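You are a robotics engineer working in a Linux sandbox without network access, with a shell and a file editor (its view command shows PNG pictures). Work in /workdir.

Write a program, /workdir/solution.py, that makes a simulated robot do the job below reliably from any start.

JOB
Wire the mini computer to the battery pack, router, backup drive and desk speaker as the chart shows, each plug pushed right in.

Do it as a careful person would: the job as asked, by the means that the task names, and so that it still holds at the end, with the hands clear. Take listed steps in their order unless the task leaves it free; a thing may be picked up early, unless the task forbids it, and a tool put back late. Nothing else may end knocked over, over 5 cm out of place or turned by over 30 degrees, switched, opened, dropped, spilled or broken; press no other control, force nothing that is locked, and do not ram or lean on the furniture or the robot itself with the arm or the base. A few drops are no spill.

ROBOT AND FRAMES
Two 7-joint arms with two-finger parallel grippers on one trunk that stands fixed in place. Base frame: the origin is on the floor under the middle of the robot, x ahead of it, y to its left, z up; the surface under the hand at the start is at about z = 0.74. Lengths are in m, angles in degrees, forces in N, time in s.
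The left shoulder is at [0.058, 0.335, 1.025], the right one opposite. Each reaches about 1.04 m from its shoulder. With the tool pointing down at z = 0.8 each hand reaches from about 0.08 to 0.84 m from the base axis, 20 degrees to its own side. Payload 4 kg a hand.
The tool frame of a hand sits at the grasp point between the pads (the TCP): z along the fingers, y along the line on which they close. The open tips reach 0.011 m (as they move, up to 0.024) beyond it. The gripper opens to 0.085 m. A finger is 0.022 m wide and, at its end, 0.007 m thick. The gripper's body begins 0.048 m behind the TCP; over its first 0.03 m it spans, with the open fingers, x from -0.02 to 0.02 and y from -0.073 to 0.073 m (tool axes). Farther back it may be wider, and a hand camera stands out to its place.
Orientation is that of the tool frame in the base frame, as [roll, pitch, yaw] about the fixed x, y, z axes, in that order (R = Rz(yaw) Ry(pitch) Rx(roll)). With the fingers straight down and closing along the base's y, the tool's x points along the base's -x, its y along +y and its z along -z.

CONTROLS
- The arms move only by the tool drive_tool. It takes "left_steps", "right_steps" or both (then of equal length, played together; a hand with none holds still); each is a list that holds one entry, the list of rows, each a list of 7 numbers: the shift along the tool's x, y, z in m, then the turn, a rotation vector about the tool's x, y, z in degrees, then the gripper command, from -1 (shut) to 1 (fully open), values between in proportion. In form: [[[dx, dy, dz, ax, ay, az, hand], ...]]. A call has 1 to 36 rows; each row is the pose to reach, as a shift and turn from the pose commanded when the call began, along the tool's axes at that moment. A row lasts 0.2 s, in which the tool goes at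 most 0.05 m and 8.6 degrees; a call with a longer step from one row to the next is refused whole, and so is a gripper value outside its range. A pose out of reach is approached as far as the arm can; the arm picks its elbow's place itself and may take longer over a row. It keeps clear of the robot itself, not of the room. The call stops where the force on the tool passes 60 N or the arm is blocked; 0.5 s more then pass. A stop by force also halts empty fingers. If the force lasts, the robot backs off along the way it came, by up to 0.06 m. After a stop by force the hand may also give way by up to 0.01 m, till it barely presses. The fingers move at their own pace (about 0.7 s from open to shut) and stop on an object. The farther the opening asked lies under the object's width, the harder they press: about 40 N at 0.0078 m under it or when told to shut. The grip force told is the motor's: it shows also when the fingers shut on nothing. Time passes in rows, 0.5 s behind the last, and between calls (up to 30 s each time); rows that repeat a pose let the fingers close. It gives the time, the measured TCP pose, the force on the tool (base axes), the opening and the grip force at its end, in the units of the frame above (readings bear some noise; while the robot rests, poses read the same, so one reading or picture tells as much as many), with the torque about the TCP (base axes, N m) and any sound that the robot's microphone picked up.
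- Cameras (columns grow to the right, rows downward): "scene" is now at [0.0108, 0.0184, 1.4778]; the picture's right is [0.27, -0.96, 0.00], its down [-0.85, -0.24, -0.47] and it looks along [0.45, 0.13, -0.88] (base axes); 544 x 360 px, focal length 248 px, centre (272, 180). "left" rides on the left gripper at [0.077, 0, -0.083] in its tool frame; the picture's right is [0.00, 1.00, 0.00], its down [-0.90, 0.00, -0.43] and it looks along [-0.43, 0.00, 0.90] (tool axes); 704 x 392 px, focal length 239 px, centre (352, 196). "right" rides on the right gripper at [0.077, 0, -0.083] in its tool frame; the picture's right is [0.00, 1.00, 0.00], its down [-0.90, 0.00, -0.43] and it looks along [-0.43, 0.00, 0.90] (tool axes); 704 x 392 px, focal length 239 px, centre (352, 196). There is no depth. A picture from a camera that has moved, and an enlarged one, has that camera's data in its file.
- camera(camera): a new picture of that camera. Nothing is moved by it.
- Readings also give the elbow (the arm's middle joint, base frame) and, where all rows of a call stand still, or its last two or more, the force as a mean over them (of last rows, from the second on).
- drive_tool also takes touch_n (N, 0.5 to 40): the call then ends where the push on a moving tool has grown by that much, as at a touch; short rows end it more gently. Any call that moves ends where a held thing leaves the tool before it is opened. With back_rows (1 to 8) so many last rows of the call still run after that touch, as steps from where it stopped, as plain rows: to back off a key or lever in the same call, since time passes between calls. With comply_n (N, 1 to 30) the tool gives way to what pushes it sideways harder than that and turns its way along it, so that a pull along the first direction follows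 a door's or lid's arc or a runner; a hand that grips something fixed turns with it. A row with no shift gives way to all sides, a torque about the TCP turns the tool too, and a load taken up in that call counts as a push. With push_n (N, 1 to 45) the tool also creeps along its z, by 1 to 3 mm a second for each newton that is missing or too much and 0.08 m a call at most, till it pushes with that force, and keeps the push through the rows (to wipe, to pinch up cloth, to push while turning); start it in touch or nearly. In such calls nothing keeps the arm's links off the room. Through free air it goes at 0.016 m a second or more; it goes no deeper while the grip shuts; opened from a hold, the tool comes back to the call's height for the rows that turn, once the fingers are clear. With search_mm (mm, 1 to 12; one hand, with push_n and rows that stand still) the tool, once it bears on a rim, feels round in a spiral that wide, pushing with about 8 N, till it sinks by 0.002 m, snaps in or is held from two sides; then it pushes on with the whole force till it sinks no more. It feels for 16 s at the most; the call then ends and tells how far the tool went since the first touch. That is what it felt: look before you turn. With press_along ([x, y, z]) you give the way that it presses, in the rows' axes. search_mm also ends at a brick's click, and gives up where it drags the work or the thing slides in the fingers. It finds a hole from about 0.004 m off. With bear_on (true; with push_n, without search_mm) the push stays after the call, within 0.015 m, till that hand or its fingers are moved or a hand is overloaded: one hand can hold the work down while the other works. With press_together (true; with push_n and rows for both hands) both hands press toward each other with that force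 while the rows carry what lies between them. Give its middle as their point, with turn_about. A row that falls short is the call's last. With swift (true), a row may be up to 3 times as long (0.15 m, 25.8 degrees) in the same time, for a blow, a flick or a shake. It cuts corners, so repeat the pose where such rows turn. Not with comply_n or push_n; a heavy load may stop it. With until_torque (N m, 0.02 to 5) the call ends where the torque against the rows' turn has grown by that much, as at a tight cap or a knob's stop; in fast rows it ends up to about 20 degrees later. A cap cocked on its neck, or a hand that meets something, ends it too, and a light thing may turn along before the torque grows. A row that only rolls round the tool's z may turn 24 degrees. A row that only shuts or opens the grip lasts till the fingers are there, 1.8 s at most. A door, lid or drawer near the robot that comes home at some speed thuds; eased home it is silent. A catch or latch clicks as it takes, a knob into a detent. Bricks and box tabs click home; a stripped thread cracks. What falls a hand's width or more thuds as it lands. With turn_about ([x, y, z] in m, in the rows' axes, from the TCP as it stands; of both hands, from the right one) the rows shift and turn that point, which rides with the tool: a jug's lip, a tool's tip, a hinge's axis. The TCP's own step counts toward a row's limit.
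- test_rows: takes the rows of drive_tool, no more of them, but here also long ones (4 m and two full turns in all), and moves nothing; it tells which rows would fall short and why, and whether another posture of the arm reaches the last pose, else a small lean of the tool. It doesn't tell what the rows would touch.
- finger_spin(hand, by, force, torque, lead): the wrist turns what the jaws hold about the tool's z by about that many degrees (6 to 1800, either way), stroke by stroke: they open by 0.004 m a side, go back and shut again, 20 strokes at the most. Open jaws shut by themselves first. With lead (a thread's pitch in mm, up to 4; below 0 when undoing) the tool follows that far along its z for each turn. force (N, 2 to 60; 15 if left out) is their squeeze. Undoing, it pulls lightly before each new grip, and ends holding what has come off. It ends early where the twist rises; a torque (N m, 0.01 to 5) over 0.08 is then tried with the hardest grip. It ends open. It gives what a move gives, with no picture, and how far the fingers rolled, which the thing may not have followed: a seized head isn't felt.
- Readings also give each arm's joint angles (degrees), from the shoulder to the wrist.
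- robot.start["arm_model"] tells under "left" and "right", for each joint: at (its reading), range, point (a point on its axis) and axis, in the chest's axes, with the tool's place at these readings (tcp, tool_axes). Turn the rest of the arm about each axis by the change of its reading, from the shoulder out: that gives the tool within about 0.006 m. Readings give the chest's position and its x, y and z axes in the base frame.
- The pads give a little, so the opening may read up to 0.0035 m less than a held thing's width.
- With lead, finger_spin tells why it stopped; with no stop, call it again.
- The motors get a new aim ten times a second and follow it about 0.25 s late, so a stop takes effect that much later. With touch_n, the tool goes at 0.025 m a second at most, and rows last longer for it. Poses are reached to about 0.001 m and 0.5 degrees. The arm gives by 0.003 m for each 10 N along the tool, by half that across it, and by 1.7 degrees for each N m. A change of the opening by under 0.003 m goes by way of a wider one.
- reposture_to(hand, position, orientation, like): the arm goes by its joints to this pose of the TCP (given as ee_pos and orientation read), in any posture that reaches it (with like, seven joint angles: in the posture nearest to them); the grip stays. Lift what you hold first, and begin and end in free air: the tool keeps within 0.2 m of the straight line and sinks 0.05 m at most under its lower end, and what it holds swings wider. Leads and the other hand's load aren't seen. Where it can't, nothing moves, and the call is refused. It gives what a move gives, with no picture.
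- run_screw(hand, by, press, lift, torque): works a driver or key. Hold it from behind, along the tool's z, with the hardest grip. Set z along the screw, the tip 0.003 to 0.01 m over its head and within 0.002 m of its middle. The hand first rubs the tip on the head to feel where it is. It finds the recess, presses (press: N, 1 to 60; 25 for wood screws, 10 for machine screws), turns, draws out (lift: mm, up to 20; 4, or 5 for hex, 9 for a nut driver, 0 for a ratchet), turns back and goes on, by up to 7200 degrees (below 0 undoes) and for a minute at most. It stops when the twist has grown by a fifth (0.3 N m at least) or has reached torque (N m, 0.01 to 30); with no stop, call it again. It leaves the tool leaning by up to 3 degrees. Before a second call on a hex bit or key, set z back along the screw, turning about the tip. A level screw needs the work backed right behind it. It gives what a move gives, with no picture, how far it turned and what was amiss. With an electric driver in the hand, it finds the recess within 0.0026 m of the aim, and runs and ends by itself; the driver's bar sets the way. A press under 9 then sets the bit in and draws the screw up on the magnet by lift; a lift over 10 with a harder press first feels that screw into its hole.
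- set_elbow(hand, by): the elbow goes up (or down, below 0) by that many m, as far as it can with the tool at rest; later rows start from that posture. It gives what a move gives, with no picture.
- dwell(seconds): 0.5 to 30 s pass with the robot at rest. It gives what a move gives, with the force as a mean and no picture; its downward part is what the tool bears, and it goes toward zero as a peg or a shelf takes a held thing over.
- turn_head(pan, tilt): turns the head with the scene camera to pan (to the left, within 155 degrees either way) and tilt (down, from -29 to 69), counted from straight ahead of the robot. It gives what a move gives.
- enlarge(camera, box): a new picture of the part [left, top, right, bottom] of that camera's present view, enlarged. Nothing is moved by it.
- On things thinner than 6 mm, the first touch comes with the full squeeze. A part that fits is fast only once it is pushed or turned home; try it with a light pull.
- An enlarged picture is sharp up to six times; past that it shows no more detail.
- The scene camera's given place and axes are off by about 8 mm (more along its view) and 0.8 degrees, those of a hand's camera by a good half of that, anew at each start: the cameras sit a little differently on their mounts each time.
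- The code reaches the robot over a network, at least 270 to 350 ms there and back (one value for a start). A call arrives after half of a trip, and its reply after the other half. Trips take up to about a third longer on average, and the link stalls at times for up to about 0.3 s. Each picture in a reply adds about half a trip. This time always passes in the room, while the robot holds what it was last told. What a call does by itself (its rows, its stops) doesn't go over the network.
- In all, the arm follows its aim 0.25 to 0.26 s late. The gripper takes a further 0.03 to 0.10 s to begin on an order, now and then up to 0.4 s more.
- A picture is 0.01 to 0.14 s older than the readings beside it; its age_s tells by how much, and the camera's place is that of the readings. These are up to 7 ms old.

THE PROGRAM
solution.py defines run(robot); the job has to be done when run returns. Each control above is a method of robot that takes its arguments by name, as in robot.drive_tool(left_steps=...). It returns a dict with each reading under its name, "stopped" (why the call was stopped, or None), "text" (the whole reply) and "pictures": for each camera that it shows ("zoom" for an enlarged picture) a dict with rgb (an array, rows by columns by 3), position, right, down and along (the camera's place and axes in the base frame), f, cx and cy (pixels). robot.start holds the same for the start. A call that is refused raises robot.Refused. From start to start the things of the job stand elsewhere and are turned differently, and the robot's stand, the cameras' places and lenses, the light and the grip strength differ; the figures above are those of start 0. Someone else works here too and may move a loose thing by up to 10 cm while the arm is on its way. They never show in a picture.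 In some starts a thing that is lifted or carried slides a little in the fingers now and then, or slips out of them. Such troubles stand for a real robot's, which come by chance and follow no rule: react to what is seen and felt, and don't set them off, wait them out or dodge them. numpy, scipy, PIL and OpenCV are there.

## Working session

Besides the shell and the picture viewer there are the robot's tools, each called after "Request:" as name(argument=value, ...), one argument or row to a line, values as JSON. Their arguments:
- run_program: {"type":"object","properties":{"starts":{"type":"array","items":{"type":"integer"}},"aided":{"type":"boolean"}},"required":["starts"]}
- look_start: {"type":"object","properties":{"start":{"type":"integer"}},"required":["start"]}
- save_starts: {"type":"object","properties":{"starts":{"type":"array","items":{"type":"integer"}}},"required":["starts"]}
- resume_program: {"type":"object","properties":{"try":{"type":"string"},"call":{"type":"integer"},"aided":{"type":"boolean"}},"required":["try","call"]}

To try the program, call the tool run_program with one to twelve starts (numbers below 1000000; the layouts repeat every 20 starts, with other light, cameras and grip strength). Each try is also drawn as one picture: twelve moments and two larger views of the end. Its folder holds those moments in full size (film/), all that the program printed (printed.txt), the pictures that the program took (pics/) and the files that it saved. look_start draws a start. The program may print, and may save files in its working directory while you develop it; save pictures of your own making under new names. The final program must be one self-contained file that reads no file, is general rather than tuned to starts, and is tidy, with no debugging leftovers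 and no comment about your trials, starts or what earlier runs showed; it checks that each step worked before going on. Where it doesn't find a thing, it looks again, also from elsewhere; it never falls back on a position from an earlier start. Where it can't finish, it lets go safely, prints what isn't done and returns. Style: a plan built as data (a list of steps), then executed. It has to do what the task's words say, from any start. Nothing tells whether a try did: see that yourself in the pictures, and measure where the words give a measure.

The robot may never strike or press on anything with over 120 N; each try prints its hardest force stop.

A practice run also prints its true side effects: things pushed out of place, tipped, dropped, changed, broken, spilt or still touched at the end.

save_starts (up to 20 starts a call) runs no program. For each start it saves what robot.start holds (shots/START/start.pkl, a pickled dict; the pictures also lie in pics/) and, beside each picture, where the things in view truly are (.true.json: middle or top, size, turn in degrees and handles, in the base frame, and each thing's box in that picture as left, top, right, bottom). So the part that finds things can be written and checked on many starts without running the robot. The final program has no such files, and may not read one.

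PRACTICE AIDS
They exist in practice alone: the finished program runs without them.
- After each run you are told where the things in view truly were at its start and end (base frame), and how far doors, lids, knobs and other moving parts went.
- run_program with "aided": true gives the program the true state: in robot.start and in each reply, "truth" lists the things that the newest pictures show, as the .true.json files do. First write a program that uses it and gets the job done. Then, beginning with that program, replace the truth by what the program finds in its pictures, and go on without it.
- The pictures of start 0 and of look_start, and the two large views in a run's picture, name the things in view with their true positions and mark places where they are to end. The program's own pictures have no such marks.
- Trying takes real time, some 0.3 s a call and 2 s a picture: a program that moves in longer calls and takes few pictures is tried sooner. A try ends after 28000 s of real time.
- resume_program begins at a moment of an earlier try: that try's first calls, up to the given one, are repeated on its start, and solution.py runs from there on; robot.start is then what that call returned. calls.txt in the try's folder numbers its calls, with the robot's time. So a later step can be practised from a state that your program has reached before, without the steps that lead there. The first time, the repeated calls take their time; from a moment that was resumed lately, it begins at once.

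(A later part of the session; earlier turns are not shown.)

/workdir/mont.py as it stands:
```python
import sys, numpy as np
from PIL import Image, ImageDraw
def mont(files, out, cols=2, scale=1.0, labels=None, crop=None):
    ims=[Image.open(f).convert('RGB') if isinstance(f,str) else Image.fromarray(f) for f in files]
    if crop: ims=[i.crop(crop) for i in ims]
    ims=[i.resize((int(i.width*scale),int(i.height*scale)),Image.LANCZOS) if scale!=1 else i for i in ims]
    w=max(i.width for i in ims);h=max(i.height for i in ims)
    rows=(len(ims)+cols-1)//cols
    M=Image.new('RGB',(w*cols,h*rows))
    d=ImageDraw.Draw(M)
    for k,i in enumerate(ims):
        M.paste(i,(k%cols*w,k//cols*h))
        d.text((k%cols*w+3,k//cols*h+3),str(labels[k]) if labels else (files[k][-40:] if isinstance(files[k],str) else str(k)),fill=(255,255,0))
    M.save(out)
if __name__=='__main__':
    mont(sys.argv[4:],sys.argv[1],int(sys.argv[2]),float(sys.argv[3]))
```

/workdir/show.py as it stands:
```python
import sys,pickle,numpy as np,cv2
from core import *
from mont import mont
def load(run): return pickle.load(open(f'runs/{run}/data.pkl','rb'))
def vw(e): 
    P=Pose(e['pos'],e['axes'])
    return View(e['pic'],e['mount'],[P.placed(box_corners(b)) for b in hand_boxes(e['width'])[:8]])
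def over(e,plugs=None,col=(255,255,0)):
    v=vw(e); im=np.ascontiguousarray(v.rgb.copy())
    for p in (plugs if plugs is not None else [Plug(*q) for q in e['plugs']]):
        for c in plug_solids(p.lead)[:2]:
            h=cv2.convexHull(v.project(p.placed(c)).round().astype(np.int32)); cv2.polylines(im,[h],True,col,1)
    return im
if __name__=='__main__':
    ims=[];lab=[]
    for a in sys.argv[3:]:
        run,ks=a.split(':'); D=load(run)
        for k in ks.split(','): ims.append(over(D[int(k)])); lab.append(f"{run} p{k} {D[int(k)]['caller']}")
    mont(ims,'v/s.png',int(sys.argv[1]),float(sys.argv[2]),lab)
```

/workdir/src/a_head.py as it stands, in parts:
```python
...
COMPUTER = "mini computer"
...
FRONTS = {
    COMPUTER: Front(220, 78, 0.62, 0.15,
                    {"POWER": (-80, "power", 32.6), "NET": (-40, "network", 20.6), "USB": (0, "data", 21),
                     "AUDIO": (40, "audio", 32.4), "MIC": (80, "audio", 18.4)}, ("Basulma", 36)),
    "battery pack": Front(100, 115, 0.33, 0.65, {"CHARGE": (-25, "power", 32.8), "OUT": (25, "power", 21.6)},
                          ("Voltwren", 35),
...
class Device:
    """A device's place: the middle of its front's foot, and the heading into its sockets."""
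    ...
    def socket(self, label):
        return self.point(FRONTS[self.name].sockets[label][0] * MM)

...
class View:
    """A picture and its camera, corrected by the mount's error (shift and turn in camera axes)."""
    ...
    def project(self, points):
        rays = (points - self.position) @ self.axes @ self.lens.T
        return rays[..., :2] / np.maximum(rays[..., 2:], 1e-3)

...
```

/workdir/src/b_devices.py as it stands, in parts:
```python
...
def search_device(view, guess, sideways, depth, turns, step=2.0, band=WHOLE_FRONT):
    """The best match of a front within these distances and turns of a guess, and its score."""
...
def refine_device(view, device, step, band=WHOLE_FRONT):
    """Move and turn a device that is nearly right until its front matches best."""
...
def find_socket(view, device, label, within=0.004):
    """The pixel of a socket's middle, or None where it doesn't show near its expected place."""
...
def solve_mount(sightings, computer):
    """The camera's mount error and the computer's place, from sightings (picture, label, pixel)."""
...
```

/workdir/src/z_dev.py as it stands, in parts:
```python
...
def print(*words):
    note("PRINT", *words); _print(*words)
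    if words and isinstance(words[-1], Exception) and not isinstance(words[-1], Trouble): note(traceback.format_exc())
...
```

Request:
run_program(
  starts=[0,19,5,17],
  aided=true,
)

```text
start 0: the program ran to its end; ended at 968 s after 531 calls; force stops 0; side effects: none; picture: runs/012_start0/film.png
truly, at the start (base frame, m): power lead middle [0.385, 0.35, 0.742]; power plug middle [0.509, 0.308, 0.746], turned -127.0 degrees; power plug middle [0.461, 0.244, 0.746], turned -127.0 degrees; network lead middle [0.401, 0.009, 0.743]; network plug middle [0.522, 0.062, 0.746], turned -84.0 degrees; network plug middle [0.53, -0.018, 0.746], turned -84.0 degrees; data lead middle [0.335, -0.034, 0.743]; data plug middle [0.45, 0.028, 0.745], turned -80.0 degrees; data plug middle [0.464, -0.051, 0.745], turned -80.0 degrees; audio lead middle [0.364, -0.2, 0.742]; audio plug middle [0.495, -0.184, 0.745], turned -101.0 degrees; audio plug middle [0.48, -0.263, 0.745], turned -101.0 degrees; router middle [0.641, 0.171, 0.805], turned -93.0 degrees; battery pack middle [0.637, 0.318, 0.797], turned -82.0 degrees; backup drive middle [0.631, -0.226, 0.81], turned -104.0 degrees; desk speaker middle [0.64, -0.358, 0.815], turned -83.0 degrees
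truly, at the end (base frame, m): power lead middle [0.451, 0.168, 0.76]; power plug middle [0.567, 0.284, 0.78], turned -82.0 degrees; power plug middle [0.56, 0.055, 0.78], turned -89.0 degrees; network lead middle [0.447, 0.078, 0.759]; network plug middle [0.574, 0.146, 0.78], turned -93.0 degrees; network plug middle [0.562, 0.015, 0.78], turned -89.0 degrees; data lead middle [0.443, -0.107, 0.759]; data plug middle [0.561, -0.026, 0.78], turned -88.0 degrees; data plug middle [0.559, -0.207, 0.78], turned -104.0 degrees; audio lead middle [0.467, -0.22, 0.762]; audio plug middle [0.565, -0.066, 0.78], turned -88.0 degrees; audio plug middle [0.568, -0.366, 0.78], turned -84.0 degrees; desk calendar middle [0.587, -0.595, 0.85], turned -90.0 degrees; note pack middle [0.442, -0.55, 0.785], turned -90.0 degrees; basket divider middle [0.527, -0.595, 0.788], turned 0.0 degrees; tab pack middle [0.442, -0.65, 0.785], turned -90.0 degrees
wire data - the fingers didn't shut on the lead alone
wire data - the fingers didn't shut on the lead alone
wire data - the fingers didn't shut on the lead alone
wire data - the fingers didn't shut on the lead alone
wire data - the fingers didn't shut on the lead alone
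wire data - the fingers didn't shut on the lead alone
wire data - the data plug is no longer where it was seen
Done: all four leads are plugged in at both ends.

start 19: the program ran to its end; ended at 220 s after 50 calls; force stops 0; side effects: none; picture: runs/012_start19/film.png
truly, at the start (base frame, m): power lead middle [0.293, 0.239, 0.742]; power plug middle [0.427, 0.306, 0.746], turned -71.0 degrees; power plug middle [0.401, 0.214, 0.746], turned -79.0 degrees; network lead middle [0.328, 0.116, 0.743]; network plug middle [0.443, 0.163, 0.746], turned -83.0 degrees; network plug middle [0.462, 0.095, 0.746], turned -90.0 degrees; data lead middle [0.339, -0.028, 0.742]; data plug middle [0.469, -0.026, 0.745], turned -107.0 degrees; data plug middle [0.446, -0.102, 0.745], turned -107.0 degrees; audio lead middle [0.22, -0.169, 0.742]; audio plug middle [0.352, -0.163, 0.745], turned -105.0 degrees; audio plug middle [0.331, -0.24, 0.746], turned -105.0 degrees; router middle [0.597, 0.235, 0.805], turned -90.0 degrees; battery pack middle [0.575, 0.364, 0.797], turned -90.0 degrees; backup drive middle [0.58, -0.165, 0.81], turned -93.0 degrees; wiring chart middle [0.731, 0.03, 1.033], turned -90.0 degrees
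truly, at the end (base frame, m): power lead middle [0.293, 0.239, 0.742]; power plug middle [0.427, 0.306, 0.746], turned -71.0 degrees; power plug middle [0.401, 0.214, 0.746], turned -79.0 degrees; network lead middle [0.328, 0.116, 0.743]; network plug middle [0.443, 0.163, 0.746], turned -83.0 degrees; network plug middle [0.462, 0.095, 0.746], turned -90.0 degrees; data lead middle [0.339, -0.028, 0.742]; data plug middle [0.469, -0.026, 0.745], turned -107.0 degrees; data plug middle [0.446, -0.102, 0.745], turned -107.0 degrees; audio lead middle [0.22, -0.169, 0.742]; audio plug middle [0.352, -0.163, 0.746], turned -105.0 degrees; audio plug middle [0.331, -0.24, 0.746], turned -105.0 degrees; desk calendar middle [0.537, -0.545, 0.85], turned -90.0 degrees; basket divider middle [0.477, -0.545, 0.788], turned 0.0 degrees; note pack middle [0.392, -0.5, 0.785], turned -90.0 degrees; tab pack middle [0.392, -0.6, 0.785], turned -90.0 degrees
calibrate right - the mini computer is not to be seen
calibrate right - the mini computer is not to be seen
calibrate right - the mini computer is not to be seen
Not done: the power plug is not in the battery pack's OUT socket; the power plug is not in the mini computer's POWER socket; the network plug is not in the router's LAN socket; the network plug is not in the mini computer's NET socket; the data plug is not in the backup drive's USB socket; the data plug is not in the mini computer's USB socket; the audio plug is not in the desk speaker's AUX socket; the audio plug is not in the mini computer's AUDIO socket

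start 5: the program ran to its end; ended at 215 s after 50 calls; force stops 0; side effects: none; picture: runs/012_start5/film.png
truly, at the start (base frame, m): power lead middle [0.462, 0.295, 0.742]; power plug middle [0.59, 0.271, 0.746], turned -119.0 degrees; power plug middle [0.551, 0.201, 0.746], turned -119.0 degrees; network lead middle [0.465, -0.004, 0.743]; network plug middle [0.549, 0.097, 0.746], turned -57.0 degrees; network plug middle [0.592, 0.03, 0.746], turned -57.0 degrees; data lead middle [0.451, -0.142, 0.742]; data plug middle [0.567, -0.082, 0.745], turned -81.0 degrees; data plug middle [0.58, -0.161, 0.745], turned -81.0 degrees; audio lead middle [0.402, -0.265, 0.742]; audio plug middle [0.525, -0.217, 0.745], turned -86.0 degrees; audio plug middle [0.53, -0.296, 0.745], turned -86.0 degrees; router middle [0.739, 0.193, 0.805], turned -92.0 degrees; battery pack middle [0.72, 0.324, 0.797], turned -83.0 degrees; mini computer middle [0.739, -0.01, 0.779], turned -90.0 degrees; wiring chart middle [0.882, -0.023, 1.033], turned -89.0 degrees
truly, at the end (base frame, m): power lead middle [0.462, 0.295, 0.742]; power plug middle [0.59, 0.271, 0.746], turned -119.0 degrees; power plug middle [0.551, 0.201, 0.746], turned -119.0 degrees; network lead middle [0.465, -0.004, 0.743]; network plug middle [0.549, 0.097, 0.746], turned -57.0 degrees; network plug middle [0.592, 0.03, 0.746], turned -57.0 degrees; data lead middle [0.451, -0.142, 0.742]; data plug middle [0.567, -0.082, 0.745], turned -81.0 degrees; data plug middle [0.58, -0.161, 0.745], turned -81.0 degrees; audio lead middle [0.402, -0.265, 0.742]; audio plug middle [0.525, -0.217, 0.745], turned -86.0 degrees; audio plug middle [0.53, -0.296, 0.745], turned -86.0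 degrees; note pack middle [0.542, -0.55, 0.785], turned -90.0 degrees; felt wiper middle [0.452, -0.6, 0.765], turned -90.0 degrees; tab pack middle [0.542, -0.65, 0.785], turned -90.0 degrees; desk calendar middle [0.687, -0.595, 0.85], turned -90.0 degrees
calibrate right - the mini computer is not to be seen
calibrate right - the mini computer is not to be seen
calibrate right - the mini computer is not to be seen
Not done: the power plug is not in the battery pack's OUT socket; the power plug is not in the mini computer's POWER socket; the network plug is not in the router's LAN socket; the network plug is not in the mini computer's NET socket; the data plug is not in the backup drive's USB socket; the data plug is not in the mini computer's USB socket; the audio plug is not in the desk speaker's AUX socket; the audio plug is not in the mini computer's AUDIO socket

start 17: the program ran to its end; ended at 246 s after 62 calls; force stops 0; side effects: none; picture: runs/012_start17/film.png
truly, at the start (base frame, m): power lead middle [0.367, 0.188, 0.742]; power plug middle [0.464, 0.276, 0.746], turned -64.0 degrees; power plug middle [0.496, 0.203, 0.746], turned -71.0 degrees; network lead middle [0.351, 0.074, 0.743]; network plug middle [0.471, 0.11, 0.746], turned -91.0 degrees; network plug middle [0.482, 0.036, 0.746], turned -96.0 degrees; data lead middle [0.376, -0.133, 0.742]; data plug middle [0.467, -0.04, 0.745], turned -62.0 degrees; data plug middle [0.504, -0.111, 0.745], turned -62.0 degrees; audio lead middle [0.295, -0.348, 0.742]; audio plug middle [0.406, -0.276, 0.745], turned -74.0 degrees; audio plug middle [0.427, -0.352, 0.745], turned -74.0 degrees; backup drive middle [0.637, -0.272, 0.81], turned -96.0 degrees; desk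 speaker middle [0.624, -0.39, 0.815], turned -82.0 degrees; router middle [0.633, 0.138, 0.805], turned -87.0 degrees; mini computer middle [0.627, -0.072, 0.779], turned -94.0 degrees
truly, at the end (base frame, m): power lead middle [0.367, 0.188, 0.742]; power plug middle [0.464, 0.276, 0.746], turned -64.0 degrees; power plug middle [0.496, 0.203, 0.746], turned -71.0 degrees; network lead middle [0.351, 0.074, 0.743]; network plug middle [0.471, 0.11, 0.746], turned -91.0 degrees; network plug middle [0.482, 0.036, 0.746], turned -96.0 degrees; data lead middle [0.376, -0.133, 0.742]; data plug middle [0.467, -0.04, 0.745], turned -62.0 degrees; data plug middle [0.504, -0.111, 0.745], turned -62.0 degrees; audio lead middle [0.295, -0.348, 0.742]; audio plug middle [0.427, -0.352, 0.745], turned -74.0 degrees; desk calendar middle [0.587, -0.645, 0.85], turned -90.0 degrees; note pack middle [0.442, -0.6, 0.785], turned -90.0 degrees; basket divider middle [0.527, -0.645, 0.788], turned 0.0 degrees; tab pack middle [0.442, -0.7, 0.785], turned -90.0 degrees; felt wiper middle [0.352, -0.65, 0.765], turned -90.0 degrees
calibrate left - the mini computer is not to be seen
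calibrate left - the mini computer is not to be seen
calibrate left - the mini computer is not to be seen
Not done: the power plug is not in the battery pack's OUT socket; the power plug is not in the mini computer's POWER socket; the network plug is not in the router's LAN socket; the network plug is not in the mini computer's NET socket; the data plug is not in the backup drive's USB socket; the data plug is not in the mini computer's USB socket; the audio plug is not in the desk speaker's AUX socket; the audio plug is not in the mini computer's AUDIO socket
```

```bash
cd /workdir; grep -h -E "located|survey" runs/012_start{19,5,17}/log.txt | cut -c1-170 | head -24; cut -c1-200 runs/012_start0/log.txt | grep -v spotted | sed -n 1,140p
```

```text
[6 17s p1] survey (520.6 32.2 -3.0) (512.6 362.2 0.0) (539.6 228.2 0.0) (522.4 -164.7 -5.0) (533.6 -285.8 0.0)
[8 44s p2] located mini computer 0.298 (516.8 37.6 -1.6)
[15 67s p4] survey (520.6 32.2 -3.0) (512.6 362.2 0.0) (539.6 228.2 0.0) (515.6 -159.8 0.0) (533.6 -285.8 0.0)
[17 85s p5] located mini computer 0.255 (516.0 32.8 -1.9)
[22 98s p6] located mini computer 0.291 (516.6 37.7 -1.5)
[29 122s p8] survey (520.6 32.2 -3.0) (512.6 362.2 0.0) (539.6 228.2 0.0) (515.6 -159.8 0.0) (533.6 -285.8 0.0)
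[31 149s p9] located mini computer 0.306 (517.1 37.5 -1.6)
[36 161s p10] located mini computer 0.29 (516.6 37.5 -1.6)
[43 184s p12] survey (520.6 32.2 -3.0) (512.6 362.2 0.0) (539.6 228.2 0.0) (515.6 -159.8 0.0) (533.6 -285.8 0.0)
[45 208s p13] located mini computer 0.282 (516.8 37.5 -1.5)
[6 18s p1] survey (678.0 -10.0 0.0) (662.7 313.9 5.0) (675.9 195.0 -5.0) (681.8 -201.6 -10.0) (664.0 -338.0 0.0)
[8 44s p2] located mini computer 0.442 (678.0 -11.9 0.3)
[15 66s p4] survey (678.0 -10.0 0.0) (662.7 313.9 5.0) (679.2 198.7 -5.0) (681.8 -201.6 -10.0) (664.0 -338.0 0.0)
[17 90s p5] located mini computer 0.423 (678.2 -11.9 0.4)
[22 102s p6] located mini computer 0.433 (678.2 -12.0 0.4)
[29 125s p8] survey (678.0 -10.0 0.0) (665.7 314.2 5.0) (676.0 197.0 -5.0) (681.8 -201.6 -10.0) (664.0 -338.0 0.0)
[31 143s p9] located mini computer 0.429 (677.9 -11.9 0.4)
[36 155s p10] located mini computer 0.409 (678.2 -12.1 0.4)
[43 177s p12] survey (675.0 -12.0 0.0) (665.5 314.4 5.0) (676.2 196.7 -5.0) (680.4 -203.2 -5.0) (664.0 -338.0 0.0)
[45 205s p13] located mini computer 0.429 (678.0 -12.0 0.4)
[6 17s p1] survey (563.2 -72.2 -3.0) (570.2 261.8 0.0) (567.2 125.8 0.0) (572.2 -268.7 -10.0) (562.9 -401.5 5.0)
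[8 43s p2] located mini computer 0.805 (563.6 -69.8 -3.8)
[20 66s p8] located mini computer 0.246 (562.4 -69.3 -4.5)
[27 90s p10] survey (566.3 -70.3 -3.0) (570.3 259.7 0.0) (570.3 129.7 0.0) (577.1 -268.0 -5.0) (566.0 -399.6 5.0)
[6 16s p1] survey (576.0 -20.0 0.0) (575.7 305.2 5.0) (586.2 187.9 -5.0) (571.3 -208.0 -10.0) (579.7 -361.0 5.0)
[8 41s p2] located mini computer 0.812 (573.1 -23.0 1.2)
[17 54s p7] calibrated 18 0.0893 [  2.3   2.    1.7   4.5 -14.1  -3.3] (574.7 -24.3 1.4)
[20 64s p8] located mini computer 0.808 (575.3 -29.7 2.1)
[29 76s p13] calibrated 17 0.0984 [ 7.7 -1.7  2.  -7.2 -6.8 15.3] (575.5 -24.3 1.0)
[31 80s p14] located battery pack 0.952 (577.3 311.8 7.6)
[31 80s p14] seatfit share 0.17 dx -1.3 dpitch 0.0 at [565.1 287.7 780. ] yaw -15.1 pitch 0.0 TRUE-est [-59.4   5.  -34. ] yaw -21.9 tilt 90
[31 80s p14] seatfit share 0.16 dx 6.2 dpitch 0.0 at [564.6 288.  780. ] yaw -11.9 pitch 0.0 TRUE-est [-58.5   8.1 -34. ] yaw -25.1 tilt 90
[31 80s p14] aim True [ 0.2 -0.1  0. ]
[31 80s p14] EXAMINE battery pack OUT False
[33 85s p15] located mini computer 0.773 (575.2 -23.8 1.1)
[33 85s p15] seatfit share 0.13 dx -1.7 dpitch 0.0 at [558.1  55.7 780. ] yaw 1.3 pitch 0.0 TRUE-est [-92.8 190.4 -34. ] yaw -38.3 tilt 90
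[33 85s p15] seatfit share 0.12 dx 6.3 dpitch 0.0 at [558.   55.6 780. ] yaw 0.9 pitch 0.0 TRUE-est [-93.9 189.9 -34. ] yaw -37.9 tilt 90
[33 85s p15] aim True [ 0.4 -0.2  0. ]
[33 85s p15] EXAMINE mini computer POWER False
[37 93s p17] down spare 52.9 at [508.6 310.9 746. ] yaw -37.2 pitch 0.0 TRUE-est [ 2.  -2.1  0. ] yaw 0.2 tilt 90
[40 97s p18] close at [510.1 310.2 746. ] yaw -37.8 pitch 0.0 TRUE-est [ 0.5 -2.4  0. ] yaw 0.8 tilt 90
[43 104s p18] gripped 12 [ 0.7 -0.1 -0.2]
[46 109s p19] inhand share 0.82 dx -0.6 dpitch 0.0 at [535.4 282.4 779.4] yaw 6.8 pitch 0.1 TRUE-est [ 0.3 -2.5 -0.4] yaw 0.2 tilt 90
[46 109s p19] aim True [-0.4  0.2  0. ]
[55 124s p19] PUSH True n=6 F=11 [-2.9  0.1  0.1] [-0.1 -0.1  0.2]0 [ 1.5 -0.2  0.1]1 [ 3.4 -1.3  0.1]4 [ 4.6 -1.2  0.4]7 [ 5.9 -1.6  0.4]11 [10.3 -1.5  0.1]9
[60 130s p20] located battery pack 0.951 (577.2 312.2 7.5)
[60 130s p20] seatfit share 1.00 dx 0.9 dpitch 0.0 at [567.5 285.9 780. ] yaw 6.3 pitch 0.0 TRUE-est [-0.7 -1.8  0. ] yaw 0.7 tilt 90
[60 130s p20] seatfit share 1.00 dx 8.9 dpitch 0.0 at [567.5 285.9 780. ] yaw 6.4 pitch 0.0 TRUE-est [-0.7 -1.8  0. ] yaw 0.6 tilt 90
[60 130s p20] EXAMINE battery pack OUT True at [566.6 285.6 780. ] yaw 7.5 pitch 0.0 TRUE-est [ 0.2 -1.6  0. ] yaw -0.5 tilt 90
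[62 134s p21] located mini computer 0.751 (575.3 -23.8 1.0)
[62 134s p21] seatfit share 0.13 dx -1.7 dpitch 0.0 at [558.2  55.6 780. ] yaw 1.3 pitch 0.0 TRUE-est [-91.1 182.5 -34. ] yaw -18.3 tilt 90
[62 134s p21] seatfit share 0.13 dx 6.3 dpitch 0.0 at [558.1  55.5 780. ] yaw 1.6 pitch 0.0 TRUE-est [-90.1 183.  -34. ] yaw -18.6 tilt 90
[62 134s p21] aim True [ 0.4 -0.2  0. ]
[62 134s p21] EXAMINE mini computer POWER False
[66 141s p23] down spare 41.9 at [463.3 239.  746. ] yaw -17.3 pitch 0.0 TRUE-est [ 0.6 -2.9  0. ] yaw 0.3 tilt 90
[69 144s p24] close at [464.7 238.4 746. ] yaw -17.8 pitch 0.0 TRUE-est [-0.9 -2.8  0. ] yaw 0.8 tilt 90
[72 151s p24] gripped 12 [ 1.  -0.1  0. ]
[75 157s p25] inhand share 0.60 dx 0.2 dpitch 0.2 at [531.4  58.1 780.1] yaw 0.4 pitch 0.2 TRUE-est [-0.4 -3.1 -0.1] yaw 0.6 tilt 90
[75 157s p25] aim True [-1.3  0.2  0. ]
[87 175s p25] PUSH True n=7 F=12 [-2.2  0.   0.2] [-0.1  0.6  0.2]0 [ 1.8 -1.5 -0.3]1 [ 2.8 -1.5 -0.4]3 [ 3.9 -1.3 -0.2]5 [ 5.3 -1.4  0. ]8 [ 6.8 -1.3  0.1]12 [10.7 -1.4  0. ]11
[92 182s p26] located mini computer 0.778 (575.3 -23.7 0.9)
[92 182s p26] seatfit share 1.00 dx 0.8 dpitch 0.0 at [560.8  56.3 780. ] yaw -0.1 pitch 0.0 TRUE-est [-1.8 -2.3  0. ] yaw 0.1 tilt 91
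[92 182s p26] seatfit share 1.00 dx 8.8 dpitch 0.0 at [560.8  56.3 780. ] yaw -0.1 pitch 0.0 TRUE-est [-1.8 -2.3  0. ] yaw 0.1 tilt 91
[92 182s p26] EXAMINE mini computer POWER True at [560.1  56.1 780. ] yaw 0.9 pitch 0.0 TRUE-est [-1.1 -2.1  0. ] yaw -0.9 tilt 91
[94 186s p27] located router 0.906 (580.5 176.5 -3.8)
[94 186s p27] seatfit share 0.00 dx 0.0 dpitch 0.0 at [565.3 151.4 780. ] yaw -3.8 pitch -0.0 TRUE-est [-39.2 -92.1 -34. ] yaw 9.8 tilt 90
[94 186s p27] seatfit share 0.00 dx 0.0 dpitch 0.0 at [557.3 151.9 780. ] yaw -3.8 pitch -0.0 TRUE-est [-31.2 -92.1 -34. ] yaw 9.8 tilt 90
[94 186s p27] aim True [ 0.4 -0.   0. ]
[94 186s p27] EXAMINE router LAN False
[96 191s p28] located mini computer 0.758 (575.0 -23.6 0.9)
[96 191s p28] seatfit share 0.00 dx 0.0 dpitch 0.0 at [560.8  16.1 780. ] yaw 0.9 pitch 0.0 TRUE-est [-33.4 -33.6 -34. ] yaw 5.1 tilt 90
[96 191s p28] seatfit share 0.00 dx 0.0 dpitch 0.0 at [552.8  16.  780. ] yaw 0.9 pitch 0.0 TRUE-est [-25.4 -33.6 -34. ] yaw 5.1 tilt 90
[96 191s p28] aim True [ 0.4 -0.1  0. ]
[96 191s p28] EXAMINE mini computer NET False
[100 198s p30] down spare 23.1 at [528.8 -15.3 746.5] yaw 5.4 pitch 0.0 TRUE-est [-1.1 -2.8 -0.5] yaw 0.6 tilt 90
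[103 203s p31] close at [528.3 -15.2 746.5] yaw 5.4 pitch 0.0 TRUE-est [-0.6 -3.  -0.5] yaw 0.6 tilt 90
[107 211s p31] gripped 14.8 [ 1.  -0.5  0.3]
[110 215s p32] inhand share 0.91 dx 0.9 dpitch -0.8 at [528.2  18.1 779.5] yaw 0.8 pitch -0.7 TRUE-est [-1.2 -2.1  0.5] yaw 0.2 tilt 90
[110 215s p32] aim True [-0.2 -0.1  0. ]
[115 223s p32] PUSH False n=3 F=7 [-3.2 -0.1  0.1] [ 0.1 -0.   0.8]-0 [ 1.1 -0.  -0.1]2 [ 1.3 -0.1 -0.2]7
[117 225s p33] inhand share 0.85 dx 1.0 dpitch -0.7 at [531.   18.  780.2] yaw 0.7 pitch -0.7 TRUE-est [-1.1 -2.1  0.8] yaw 0.3 tilt 90
[117 225s p33] aim True [-0.1  0.1  0. ]
[125 237s p33] PUSH False n=3 F=7 [-3.1  0.7 -0.5] [-1.   0.3  0.4]-1 [ 1.2  0.1 -0.2]1 [ 1.4 -0.2 -0.2]7
[127 239s p34] inhand share 0.89 dx 0.7 dpitch -0.9 at [530.7  17.9 779.7] yaw 0.7 pitch -0.5 TRUE-est [-0.8 -1.9  0.3] yaw 0.3 tilt 90
[127 239s p34] aim True [-0.3  0.2  0. ]
[140 259s p34] PUSH True n=8 F=11 [-2.8 -0.4  0.5] [-0.5  0.1 -0.5]-0 [ 1.2 -0.4 -0.5]2 [ 1.3 -0.3 -0.2]5 [ 4.6 -1.4 -1. ]6 [ 8.  -1.4 -1.1]4 [ 9.6 -1.7 -1.1]8 [10.7 -1.5 -1. ]11 [14.6 -1.7 -1.3]10
[145 266s p35] located router 0.907 (580.6 176.3 -3.8)
[145 266s p35] seatfit share 0.00 dx -0.0 dpitch 0.0 at [565.4 151.3 780. ] yaw -3.8 pitch -0.0 TRUE-est [-39.4 -92.  -34. ] yaw 7.8 tilt 90
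[145 266s p35] seatfit share 0.00 dx -0.0 dpitch 0.0 at [557.5 151.8 780. ] yaw -3.8 pitch -0.0 TRUE-est [-31.4 -92.  -34. ] yaw 7.8 tilt 90
[145 266s p35] aim True [0.4 0.1 0. ]
[145 266s p35] EXAMINE router LAN False
[147 270s p36] located mini computer 0.757 (575.5 -23.5 0.8)
[147 270s p36] seatfit share 1.00 dx 0.2 dpitch 0.0 at [561.6  16.7 780. ] yaw 0.9 pitch 0.0 TRUE-est [-1.7 -1.7  0. ] yaw 0.1 tilt 89
[147 270s p36] seatfit share 1.00 dx 8.2 dpitch 0.0 at [561.6  16.7 780. ] yaw 0.9 pitch 0.0 TRUE-est [-1.6 -1.7  0. ] yaw 0.1 tilt 89
[147 270s p36] EXAMINE mini computer NET True at [561.4  16.3 780. ] yaw 0.8 pitch 0.0 TRUE-est [-1.4 -1.3  0. ] yaw 0.2 tilt 89
[151 277s p38] down spare -6.5 at [520.6  64.9 746.5] yaw 1.3 pitch 0.0 TRUE-est [-0.6 -2.9 -0.5] yaw 2.7 tilt 90
[151 277s p38] SLIDE by 4.5 back 97 spare 3.4 shift [-50.  60.   0.] to spare 11.4
[157 288s p38] gripped 3.3 [ 0.4 -0.2 -0. ]
[164 299s p39] down spare 20.3 at [483.9 121.4 746.5] yaw -2.1 pitch 0.0 TRUE-est [-0.8 -2.4 -0.5] yaw 0.1 tilt 90
[167 303s p40] close at [483.3 121.6 746.5] yaw -2.6 pitch 0.0 TRUE-est [-0.1 -2.5 -0.5] yaw 0.6 tilt 90
[170 310s p40] gripped 15.3 [ 0.6 -0.6  0.1]
[173 314s p41] inhand share 0.89 dx 0.8 dpitch -2.1 at [532.5 156.3 780.8] yaw -4.3 pitch -2.1 TRUE-est [-0.3 -2.2  0.3] yaw 0.3 tilt 90
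[173 314s p41] aim True [0.  0.3 0. ]
[178 322s p41] PUSH False n=3 F=8 [-3.2  0.3  0.2] [-0.1  0.1  0.1]0 [0.9 0.3 0.1]4 [ 0.7  0.1 -0.7]8
[180 324s p42] inhand share 0.98 dx 1.6 dpitch -1.3 at [537.4 156.1 779.9] yaw -3.8 pitch -0.9 TRUE-est [-1.3 -2.   0.1] yaw -0.2 tilt 90
[180 324s p42] aim True [ 0.3 -0.1  0. ]
[193 344s p42] PUSH True n=10 F=9 [-4.  0.  0.] [-1.5  0.6  0.1]-0 [ 0.5 -0.1 -0.7]-0 [ 1.2 -0.2 -0.6]4 [ 5.2 -1.4  0. ]4 [ 7.5 -1.4  0.3]4 [ 8.7 -1.5  0.1]7 [11.8 -2.5  0.2]9 [15.2 -3.3  0.4]9 [18.2 
[198 350s p43] located router 0.906 (587.6 173.4 -0.6)
[198 350s p43] seatfit share 0.97 dx -0.7 dpitch 0.0 at [573.1 148.5 780. ] yaw -4.6 pitch 0.0 TRUE-est [-1.  -1.4  0. ] yaw 1.6 tilt 90
[198 350s p43] seatfit share 0.98 dx 7.3 dpitch 0.0 at [573.1 148.5 780. ] yaw -4.6 pitch 0.0 TRUE-est [-1.  -1.4  0. ] yaw 1.6 tilt 90
[198 350s p43] EXAMINE router LAN True at [573.9 147.5 780. ] yaw -0.6 pitch -0.0 TRUE-est [-1.8 -0.5  0. ] yaw -2.4 tilt 90
[201 358s p44] located backup drive 0.861 (572.0 -209.2 -14.5)
[201 358s p44] seatfit share 0.00 dx -0.0 dpitch 0.0 at [ 558.9 -205.9  780. ] yaw -14.5 pitch -0.0 TRUE-est [-130.5  126.3  -35. ] yaw 24.5 tilt 90
[201 358s p44] seatfit share 0.00 dx -0.0 dpitch 0.0 at [ 551.2 -203.9  780. ] yaw -14.5 pitch -0.0 TRUE-est [-122.5  126.3  -35. ] yaw 24.5 tilt 90
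[201 358s p44] aim True [ 0.1 -0.2  0. ]
[201 358s p44] EXAMINE backup drive USB False
[203 362s p45] located mini computer 0.777 (574.6 -23.5 1.2)
[203 362s p45] seatfit share 0.00 dx 0.0 dpitch 0.0 at [561.1 -23.8 780. ] yaw 1.2 pitch 0.0 TRUE-est [-97.7 -25.2 -35. ] yaw 8.8 tilt 90
[203 362s p45] seatfit share 0.00 dx 0.0 dpitch 0.0 at [553.1 -23.9 780. ] yaw 1.2 pitch 0.0 TRUE-est [-89.7 -25.2 -35. ] yaw 8.8 tilt 90
[203 362s p45] aim True [ 0.3 -0.1  0. ]
[203 362s p45] EXAMINE mini computer USB False
[207 369s p47] down spare -2.4 at [450.   32.8 745. ] yaw -1.1 pitch 0.0 TRUE-est [-1.  -1.8  0. ] yaw 0.1 tilt 88
[207 369s p47] SLIDE by 4.5 back 115 spare 1.4 shift [-10.  20.   0.] to spare 11.7
[213 380s p47] PRINT wire data - the fingers didn't shut on the lead alone
[221 396s p48] located backup drive 0.859 (571.9 -209.1 -14.4)
[221 396s p48] seatfit share 0.00 dx -0.0 dpitch 0.0 at [ 558.9 -205.8  780. ] yaw -14.4 pitch -0.0 TRUE-est [-130.4  126.3  -35. ] yaw 24.4 tilt 90
[221 396s p48] seatfit share 0.00 dx -0.0 dpitch 0.0 at [ 551.1 -203.8  780. ] yaw -14.4 pitch -0.0 TRUE-est [-122.4  126.3  -35. ] yaw 24.4 tilt 90
[221 396s p48] aim True [ 0.1 -0.2  0. ]
[221 396s p48] EXAMINE backup drive USB False
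[223 399s p49] located mini computer 0.772 (574.6 -23.8 1.2)
[223 399s p49] seatfit share 0.00 dx 0.0 dpitch 0.0 at [561.1 -24.1 780. ] yaw 1.2 pitch 0.0 TRUE-est [-97.6 -25.  -35. ] yaw 8.8 tilt 90
[223 399s p49] seatfit share 0.00 dx 0.0 dpitch 0.0 at [553.1 -24.2 780. ] yaw 1.2 pitch 0.0 TRUE-est [-89.6 -25.  -35. ] yaw 8.8 tilt 90
[223 399s p49] aim True [ 0.2 -0.2  0. ]
[223 399s p49] EXAMINE mini computer USB False
[227 406s p51] down spare -1.7 at [449.7  33.8 745. ] yaw -2.5 pitch 0.0 TRUE-est [-0.7 -1.8  0. ] yaw -0.5 tilt 89
[227 406s p51] SLIDE by 4.5 back 115 spare 2.1 shift [-20.  20.   0.] to spare 16.3
[233 417s p51] PRINT wire data - the fingers didn't shut on the lead alone
[241 432s p52] located backup drive 0.86 (572.2 -209.2 -14.4)
[241 432s p52] seatfit share 0.00 dx 0.0 dpitch 0.0 at [ 559.1 -205.8  780. ] yaw -14.4 pitch -0.0 TRUE-est [-130.5  126.4  -35. ] yaw 24.4 tilt 90
[241 432s p52] seatfit share 0.00 dx 0.0 dpitch 0.0 at [ 551.3 -203.8  780. ] yaw -14.4 pitch -0.0 TRUE-est [-122.5  126.4  -35. ] yaw 24.4 tilt 90
[241 432s p52] aim True [-0.  -0.2  0. ]
[241 432s p52] EXAMINE backup drive USB False
[243 435s p53] located mini computer 0.769 (574.5 -23.7 1.2)
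[243 435s p53] seatfit share 0.00 dx 0.0 dpitch 0.0 at [561. -24. 780.] yaw 1.2 pitch 0.0 TRUE-est [-97.6 -24.9 -35. ] yaw 8.8 tilt 90
[243 435s p53] seatfit share 0.00 dx 0.0 dpitch 0.0 at [553.  -24.2 780. ] yaw 1.2 pitch 0.0 TRUE-est [-89.6 -24.9 -35. ] yaw 8.8 tilt 90
[243 435s p53] aim True [ 0.3 -0.2  0. ]
[243 435s p53] EXAMINE mini computer USB False
[247 442s p55] down spare -2.8 at [449.5  34.5 745. ] yaw -4.8 pitch 0.0 TRUE-est [-0.4 -1.6  0. ] yaw -1.2 tilt 89
[247 442s p55] SLIDE by 4.5 back 115 spare 2.2 shift [-20.  20.   0.] to spare 15.6
[253 453s p55] PRINT wire data - the fingers didn't shut on the lead alone
[261 467s p56] located backup drive 0.856 (572.1 -209.1 -14.3)
[261 467s p56] seatfit share 0.00 dx 0.0 dpitch 0.0 at [ 559.  -205.8  780. ] yaw -14.3 pitch -0.0 TRUE-est [-130.3  126.4  -35. ] yaw 24.3 tilt 90
[261 467s p56] seatfit share 0.00 dx 0.0 dpitch 0.0 at [ 551.2 -203.8  780. ] yaw -14.3 pitch -0.0 TRUE-est [-122.3  126.4  -35. ] yaw 24.3 tilt 90
[261 467s p56] aim True [ 0.1 -0.2  0. ]
[261 467s p56] EXAMINE backup drive USB False
[263 471s p57] located mini computer 0.771 (574.6 -23.7 1.2)
[263 471s p57] seatfit share 0.00 dx -0.0 dpitch 0.0 at [561.1 -24.  780. ] yaw 1.2 pitch 0.0 TRUE-est [-97.7 -25.  -35. ] yaw 8.8 tilt 90
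[263 471s p57] seatfit share 0.00 dx -0.0 dpitch 0.0 at [553.1 -24.1 780. ] yaw 1.2 pitch 0.0 TRUE-est [-89.7 -25.  -35. ] yaw 8.8 tilt 90
[263 471s p57] aim True [ 0.3 -0.1  0. ]
[263 471s p57] EXAMINE mini computer USB False
[267 478s p59] down spare -2.8 at [449.5  35.2 745. ] yaw -5.3 pitch 0.0 TRUE-est [-0.3 -2.2  0. ] yaw -0.7 tilt 89
[267 478s p59] SLIDE by 4.5 back 115 spare 1.8 shift [-20.  20.   0.] to spare 15.5
[273 490s p59] PRINT wire data - the fingers didn't shut on the lead alone
[281 504s p60] located backup drive 0.862 (571.8 -209.2 -14.4)
```

```bash
cd /workdir && python3 show.py 2 1.0 012_start19:2 012_start5:2 012_start0:2,3
```

```text
(no output)
```

View /workdir/v/s.png

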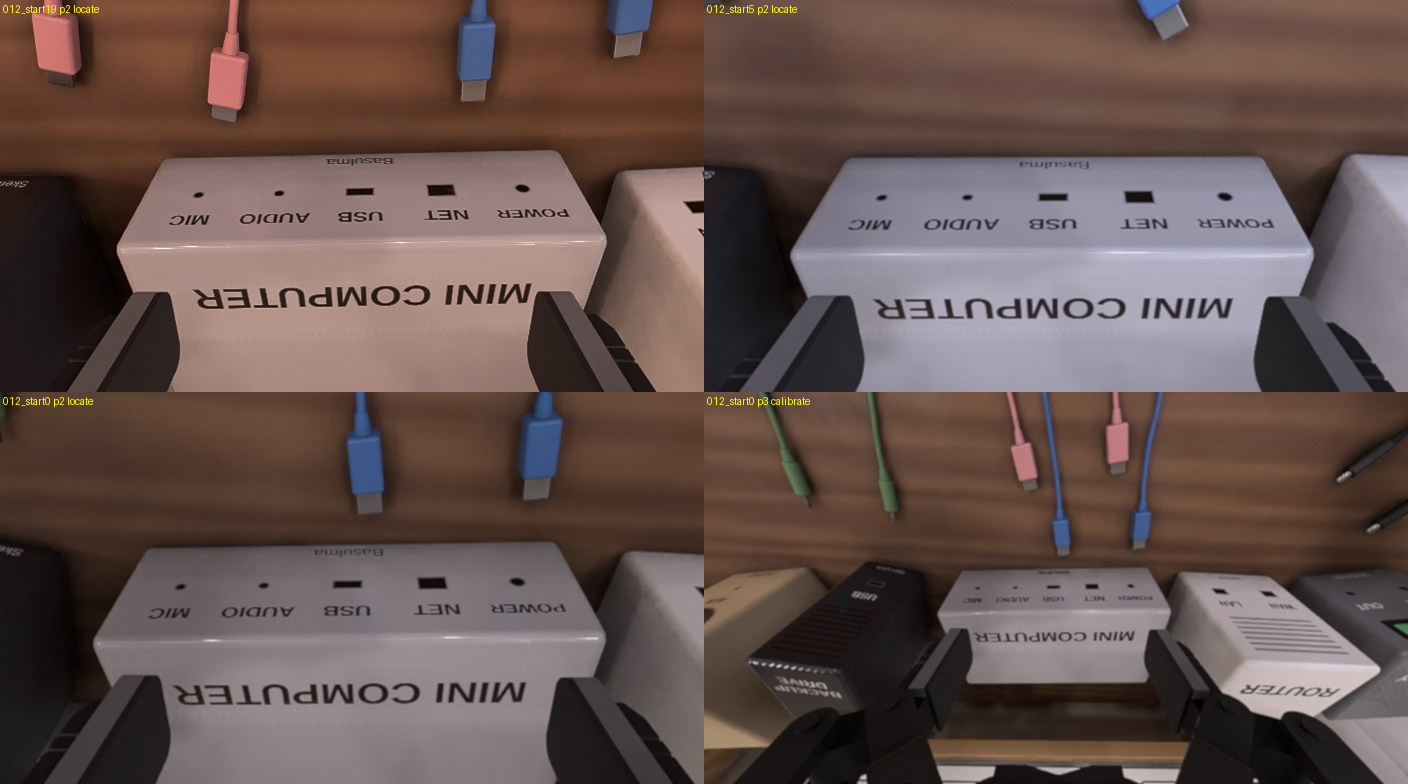

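```bash
cd /workdir && cat > t12.py <<'E'
from show import *
np.set_printoptions(precision=2,suppress=True,linewidth=200)
for run,ks in (('012_start0',range(10,14)),('010_start0',range(6,10)),('012_start0',range(4,8))):
    D=load(run); S=[]; comp=Device(COMPUTER,*D[ks[0]]['devices'][COMPUTER])
    for k in ks:
        e=D[k]; v=vw(e)
        s1,seen=search_device(v,comp,0.03,0.025,[0],1.5); s,seen=refine_device(v,seen,1.0)
        for l in FRONTS[COMPUTER].sockets:
            p=find_socket(v,seen,l)
            if p is not None: S.append((v.picture,l,p))
        pic=e['pic']; A=np.array([pic['right'],pic['down'],pic['along']]).T
        print(run,k,e['side'],'%.2f'%s,'cam in tool',(np.array(pic['position'])-e['pos'])@e['axes']*1e3,Rotation.from_matrix(e['axes'].T@A).as_euler('xyz',degrees=True),pic.get('age_s'))
    m,c,miss=solve_mount(S,comp); print(m*1e3,c)
    for k in ks:
        print('  ',[(l,(View(pic,m).project(c.socket(l))-p).round(2).tolist()) for pic,l,p in S if pic is D[k]['pic']])
E
python3 t12.py; python3 show.py 2 1.0 012_start0:10,11,12,13
```

```text
012_start0 10 left 0.84 cam in tool [ 77.04   0.21 -83.4 ] [-25.53   0.16  90.06] 0.02
012_start0 11 left 0.69 cam in tool [ 77.45   0.32 -83.15] [-25.39   0.22  90.01] 0.033
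012_start0 12 left 0.48 cam in tool [ 77.15   0.66 -83.15] [-25.49   0.12  90.18] 0.04
012_start0 13 left 0.63 cam in tool [ 76.57   0.7  -82.8 ] [-25.58   0.18  90.1 ] 0.02
[ 7.66 -1.68  2.03 -7.21 -6.83 15.28] Device(name='mini computer', x=np.float64(0.5755074813314106), y=np.float64(-0.02433774783942056), yaw=np.float64(1.0128902989882196))
   [('POWER', [0.11, 0.09]), ('NET', [0.05, 0.03]), ('USB', [0.18, 0.01]), ('AUDIO', [0.1, -0.11]), ('MIC', [0.18, -0.22])]
   [('NET', [-0.09, 0.13]), ('USB', [-0.02, 0.07]), ('AUDIO', [-0.09, 0.1]), ('MIC', [-0.1, 0.04])]
   [('NET', [-0.11, -0.5]), ('USB', [0.1, -0.16]), ('AUDIO', [0.07, 0.11])]
   [('POWER', [-0.07, -0.12]), ('NET', [-0.13, -0.09]), ('USB', [0.06, 0.04]), ('AUDIO', [-0.06, 0.11]), ('MIC', [-0.08, 0.22])]
010_start0 6 left 0.85 cam in tool [ 76.99   0.52 -82.53] [-25.48   0.17  90.  ] 0.033
010_start0 7 left 0.88 cam in tool [ 77.2    0.39 -83.37] [-25.38   0.16  90.03] 0.05
010_start0 8 left 0.87 cam in tool [ 77.45   0.75 -82.16] [-25.49   0.17  90.14] 0.047
010_start0 9 left 0.76 cam in tool [ 76.83   0.64 -83.09] [-25.56   0.1   90.06] 0.033
[ 5.77 -0.23  1.59 -0.51 -1.38  3.96] Device(name='mini computer', x=np.float64(0.5752988513195246), y=np.float64(-0.024493052591267637), yaw=np.float64(1.78140170011436))
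   [('POWER', [-0.05, 0.05]), ('USB', [-0.09, 0.14]), ('AUDIO', [-0.13, -0.04]), ('MIC', [-0.03, -0.06])]
   [('POWER', [0.14, -0.34]), ('NET', [-0.03, -0.14]), ('USB', [0.04, -0.08]), ('AUDIO', [0.02, 0.04]), ('MIC', [0.02, 0.18])]
   [('POWER', [0.18, 0.11]), ('NET', [-0.12, 0.15]), ('USB', [-0.14, 0.09]), ('AUDIO', [-0.01, 0.09]), ('MIC', [0.15, 0.09])]
   [('POWER', [0.09, 0.09]), ('NET', [-0.06, -0.03]), ('USB', [-0.0, -0.07]), ('AUDIO', [-0.05, -0.17]), ('MIC', [0.06, -0.26])]
012_start0 4 right 0.73 cam in tool [ 77.26   0.41 -83.5 ] [-25.48   0.2   90.07] 0.041
012_start0 5 right 0.63 cam in tool [ 77.18   0.74 -83.35] [-25.52   0.19  90.14] 0.034
012_start0 6 right 0.45 cam in tool [ 76.83   0.45 -84.15] [-25.53   0.24  90.13] 0.027
012_start0 7 right 0.64 cam in tool [ 77.81   0.35 -83.44] [-25.47   0.15  90.08] 0.037
[  2.27   2.01   1.69   4.54 -14.14  -3.33] Device(name='mini computer', x=np.float64(0.5746552424421879), y=np.float64(-0.02426275587569111), yaw=np.float64(1.4236386382551394))
   [('POWER', [0.05, 0.04]), ('NET', [-0.09, 0.03]), ('USB', [0.06, -0.04]), ('AUDIO', [0.1, -0.01]), ('MIC', [0.26, -0.06])]
   [('POWER', [-0.06, -0.13]), ('NET', [-0.09, -0.14]), ('USB', [0.08, -0.01]), ('AUDIO', [0.22, 0.1]), ('MIC', [-0.17, 0.2])]
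   [('NET', [-0.11, -0.27]), ('USB', [0.03, -0.15]), ('AUDIO', [0.09, 0.02])]
   [('POWER', [0.49, 0.16]), ('NET', [-0.28, 0.06]), ('USB', [-0.07, 0.03]), ('AUDIO', [-0.18, 0.07]), ('MIC', [-0.12, 0.04])]
```

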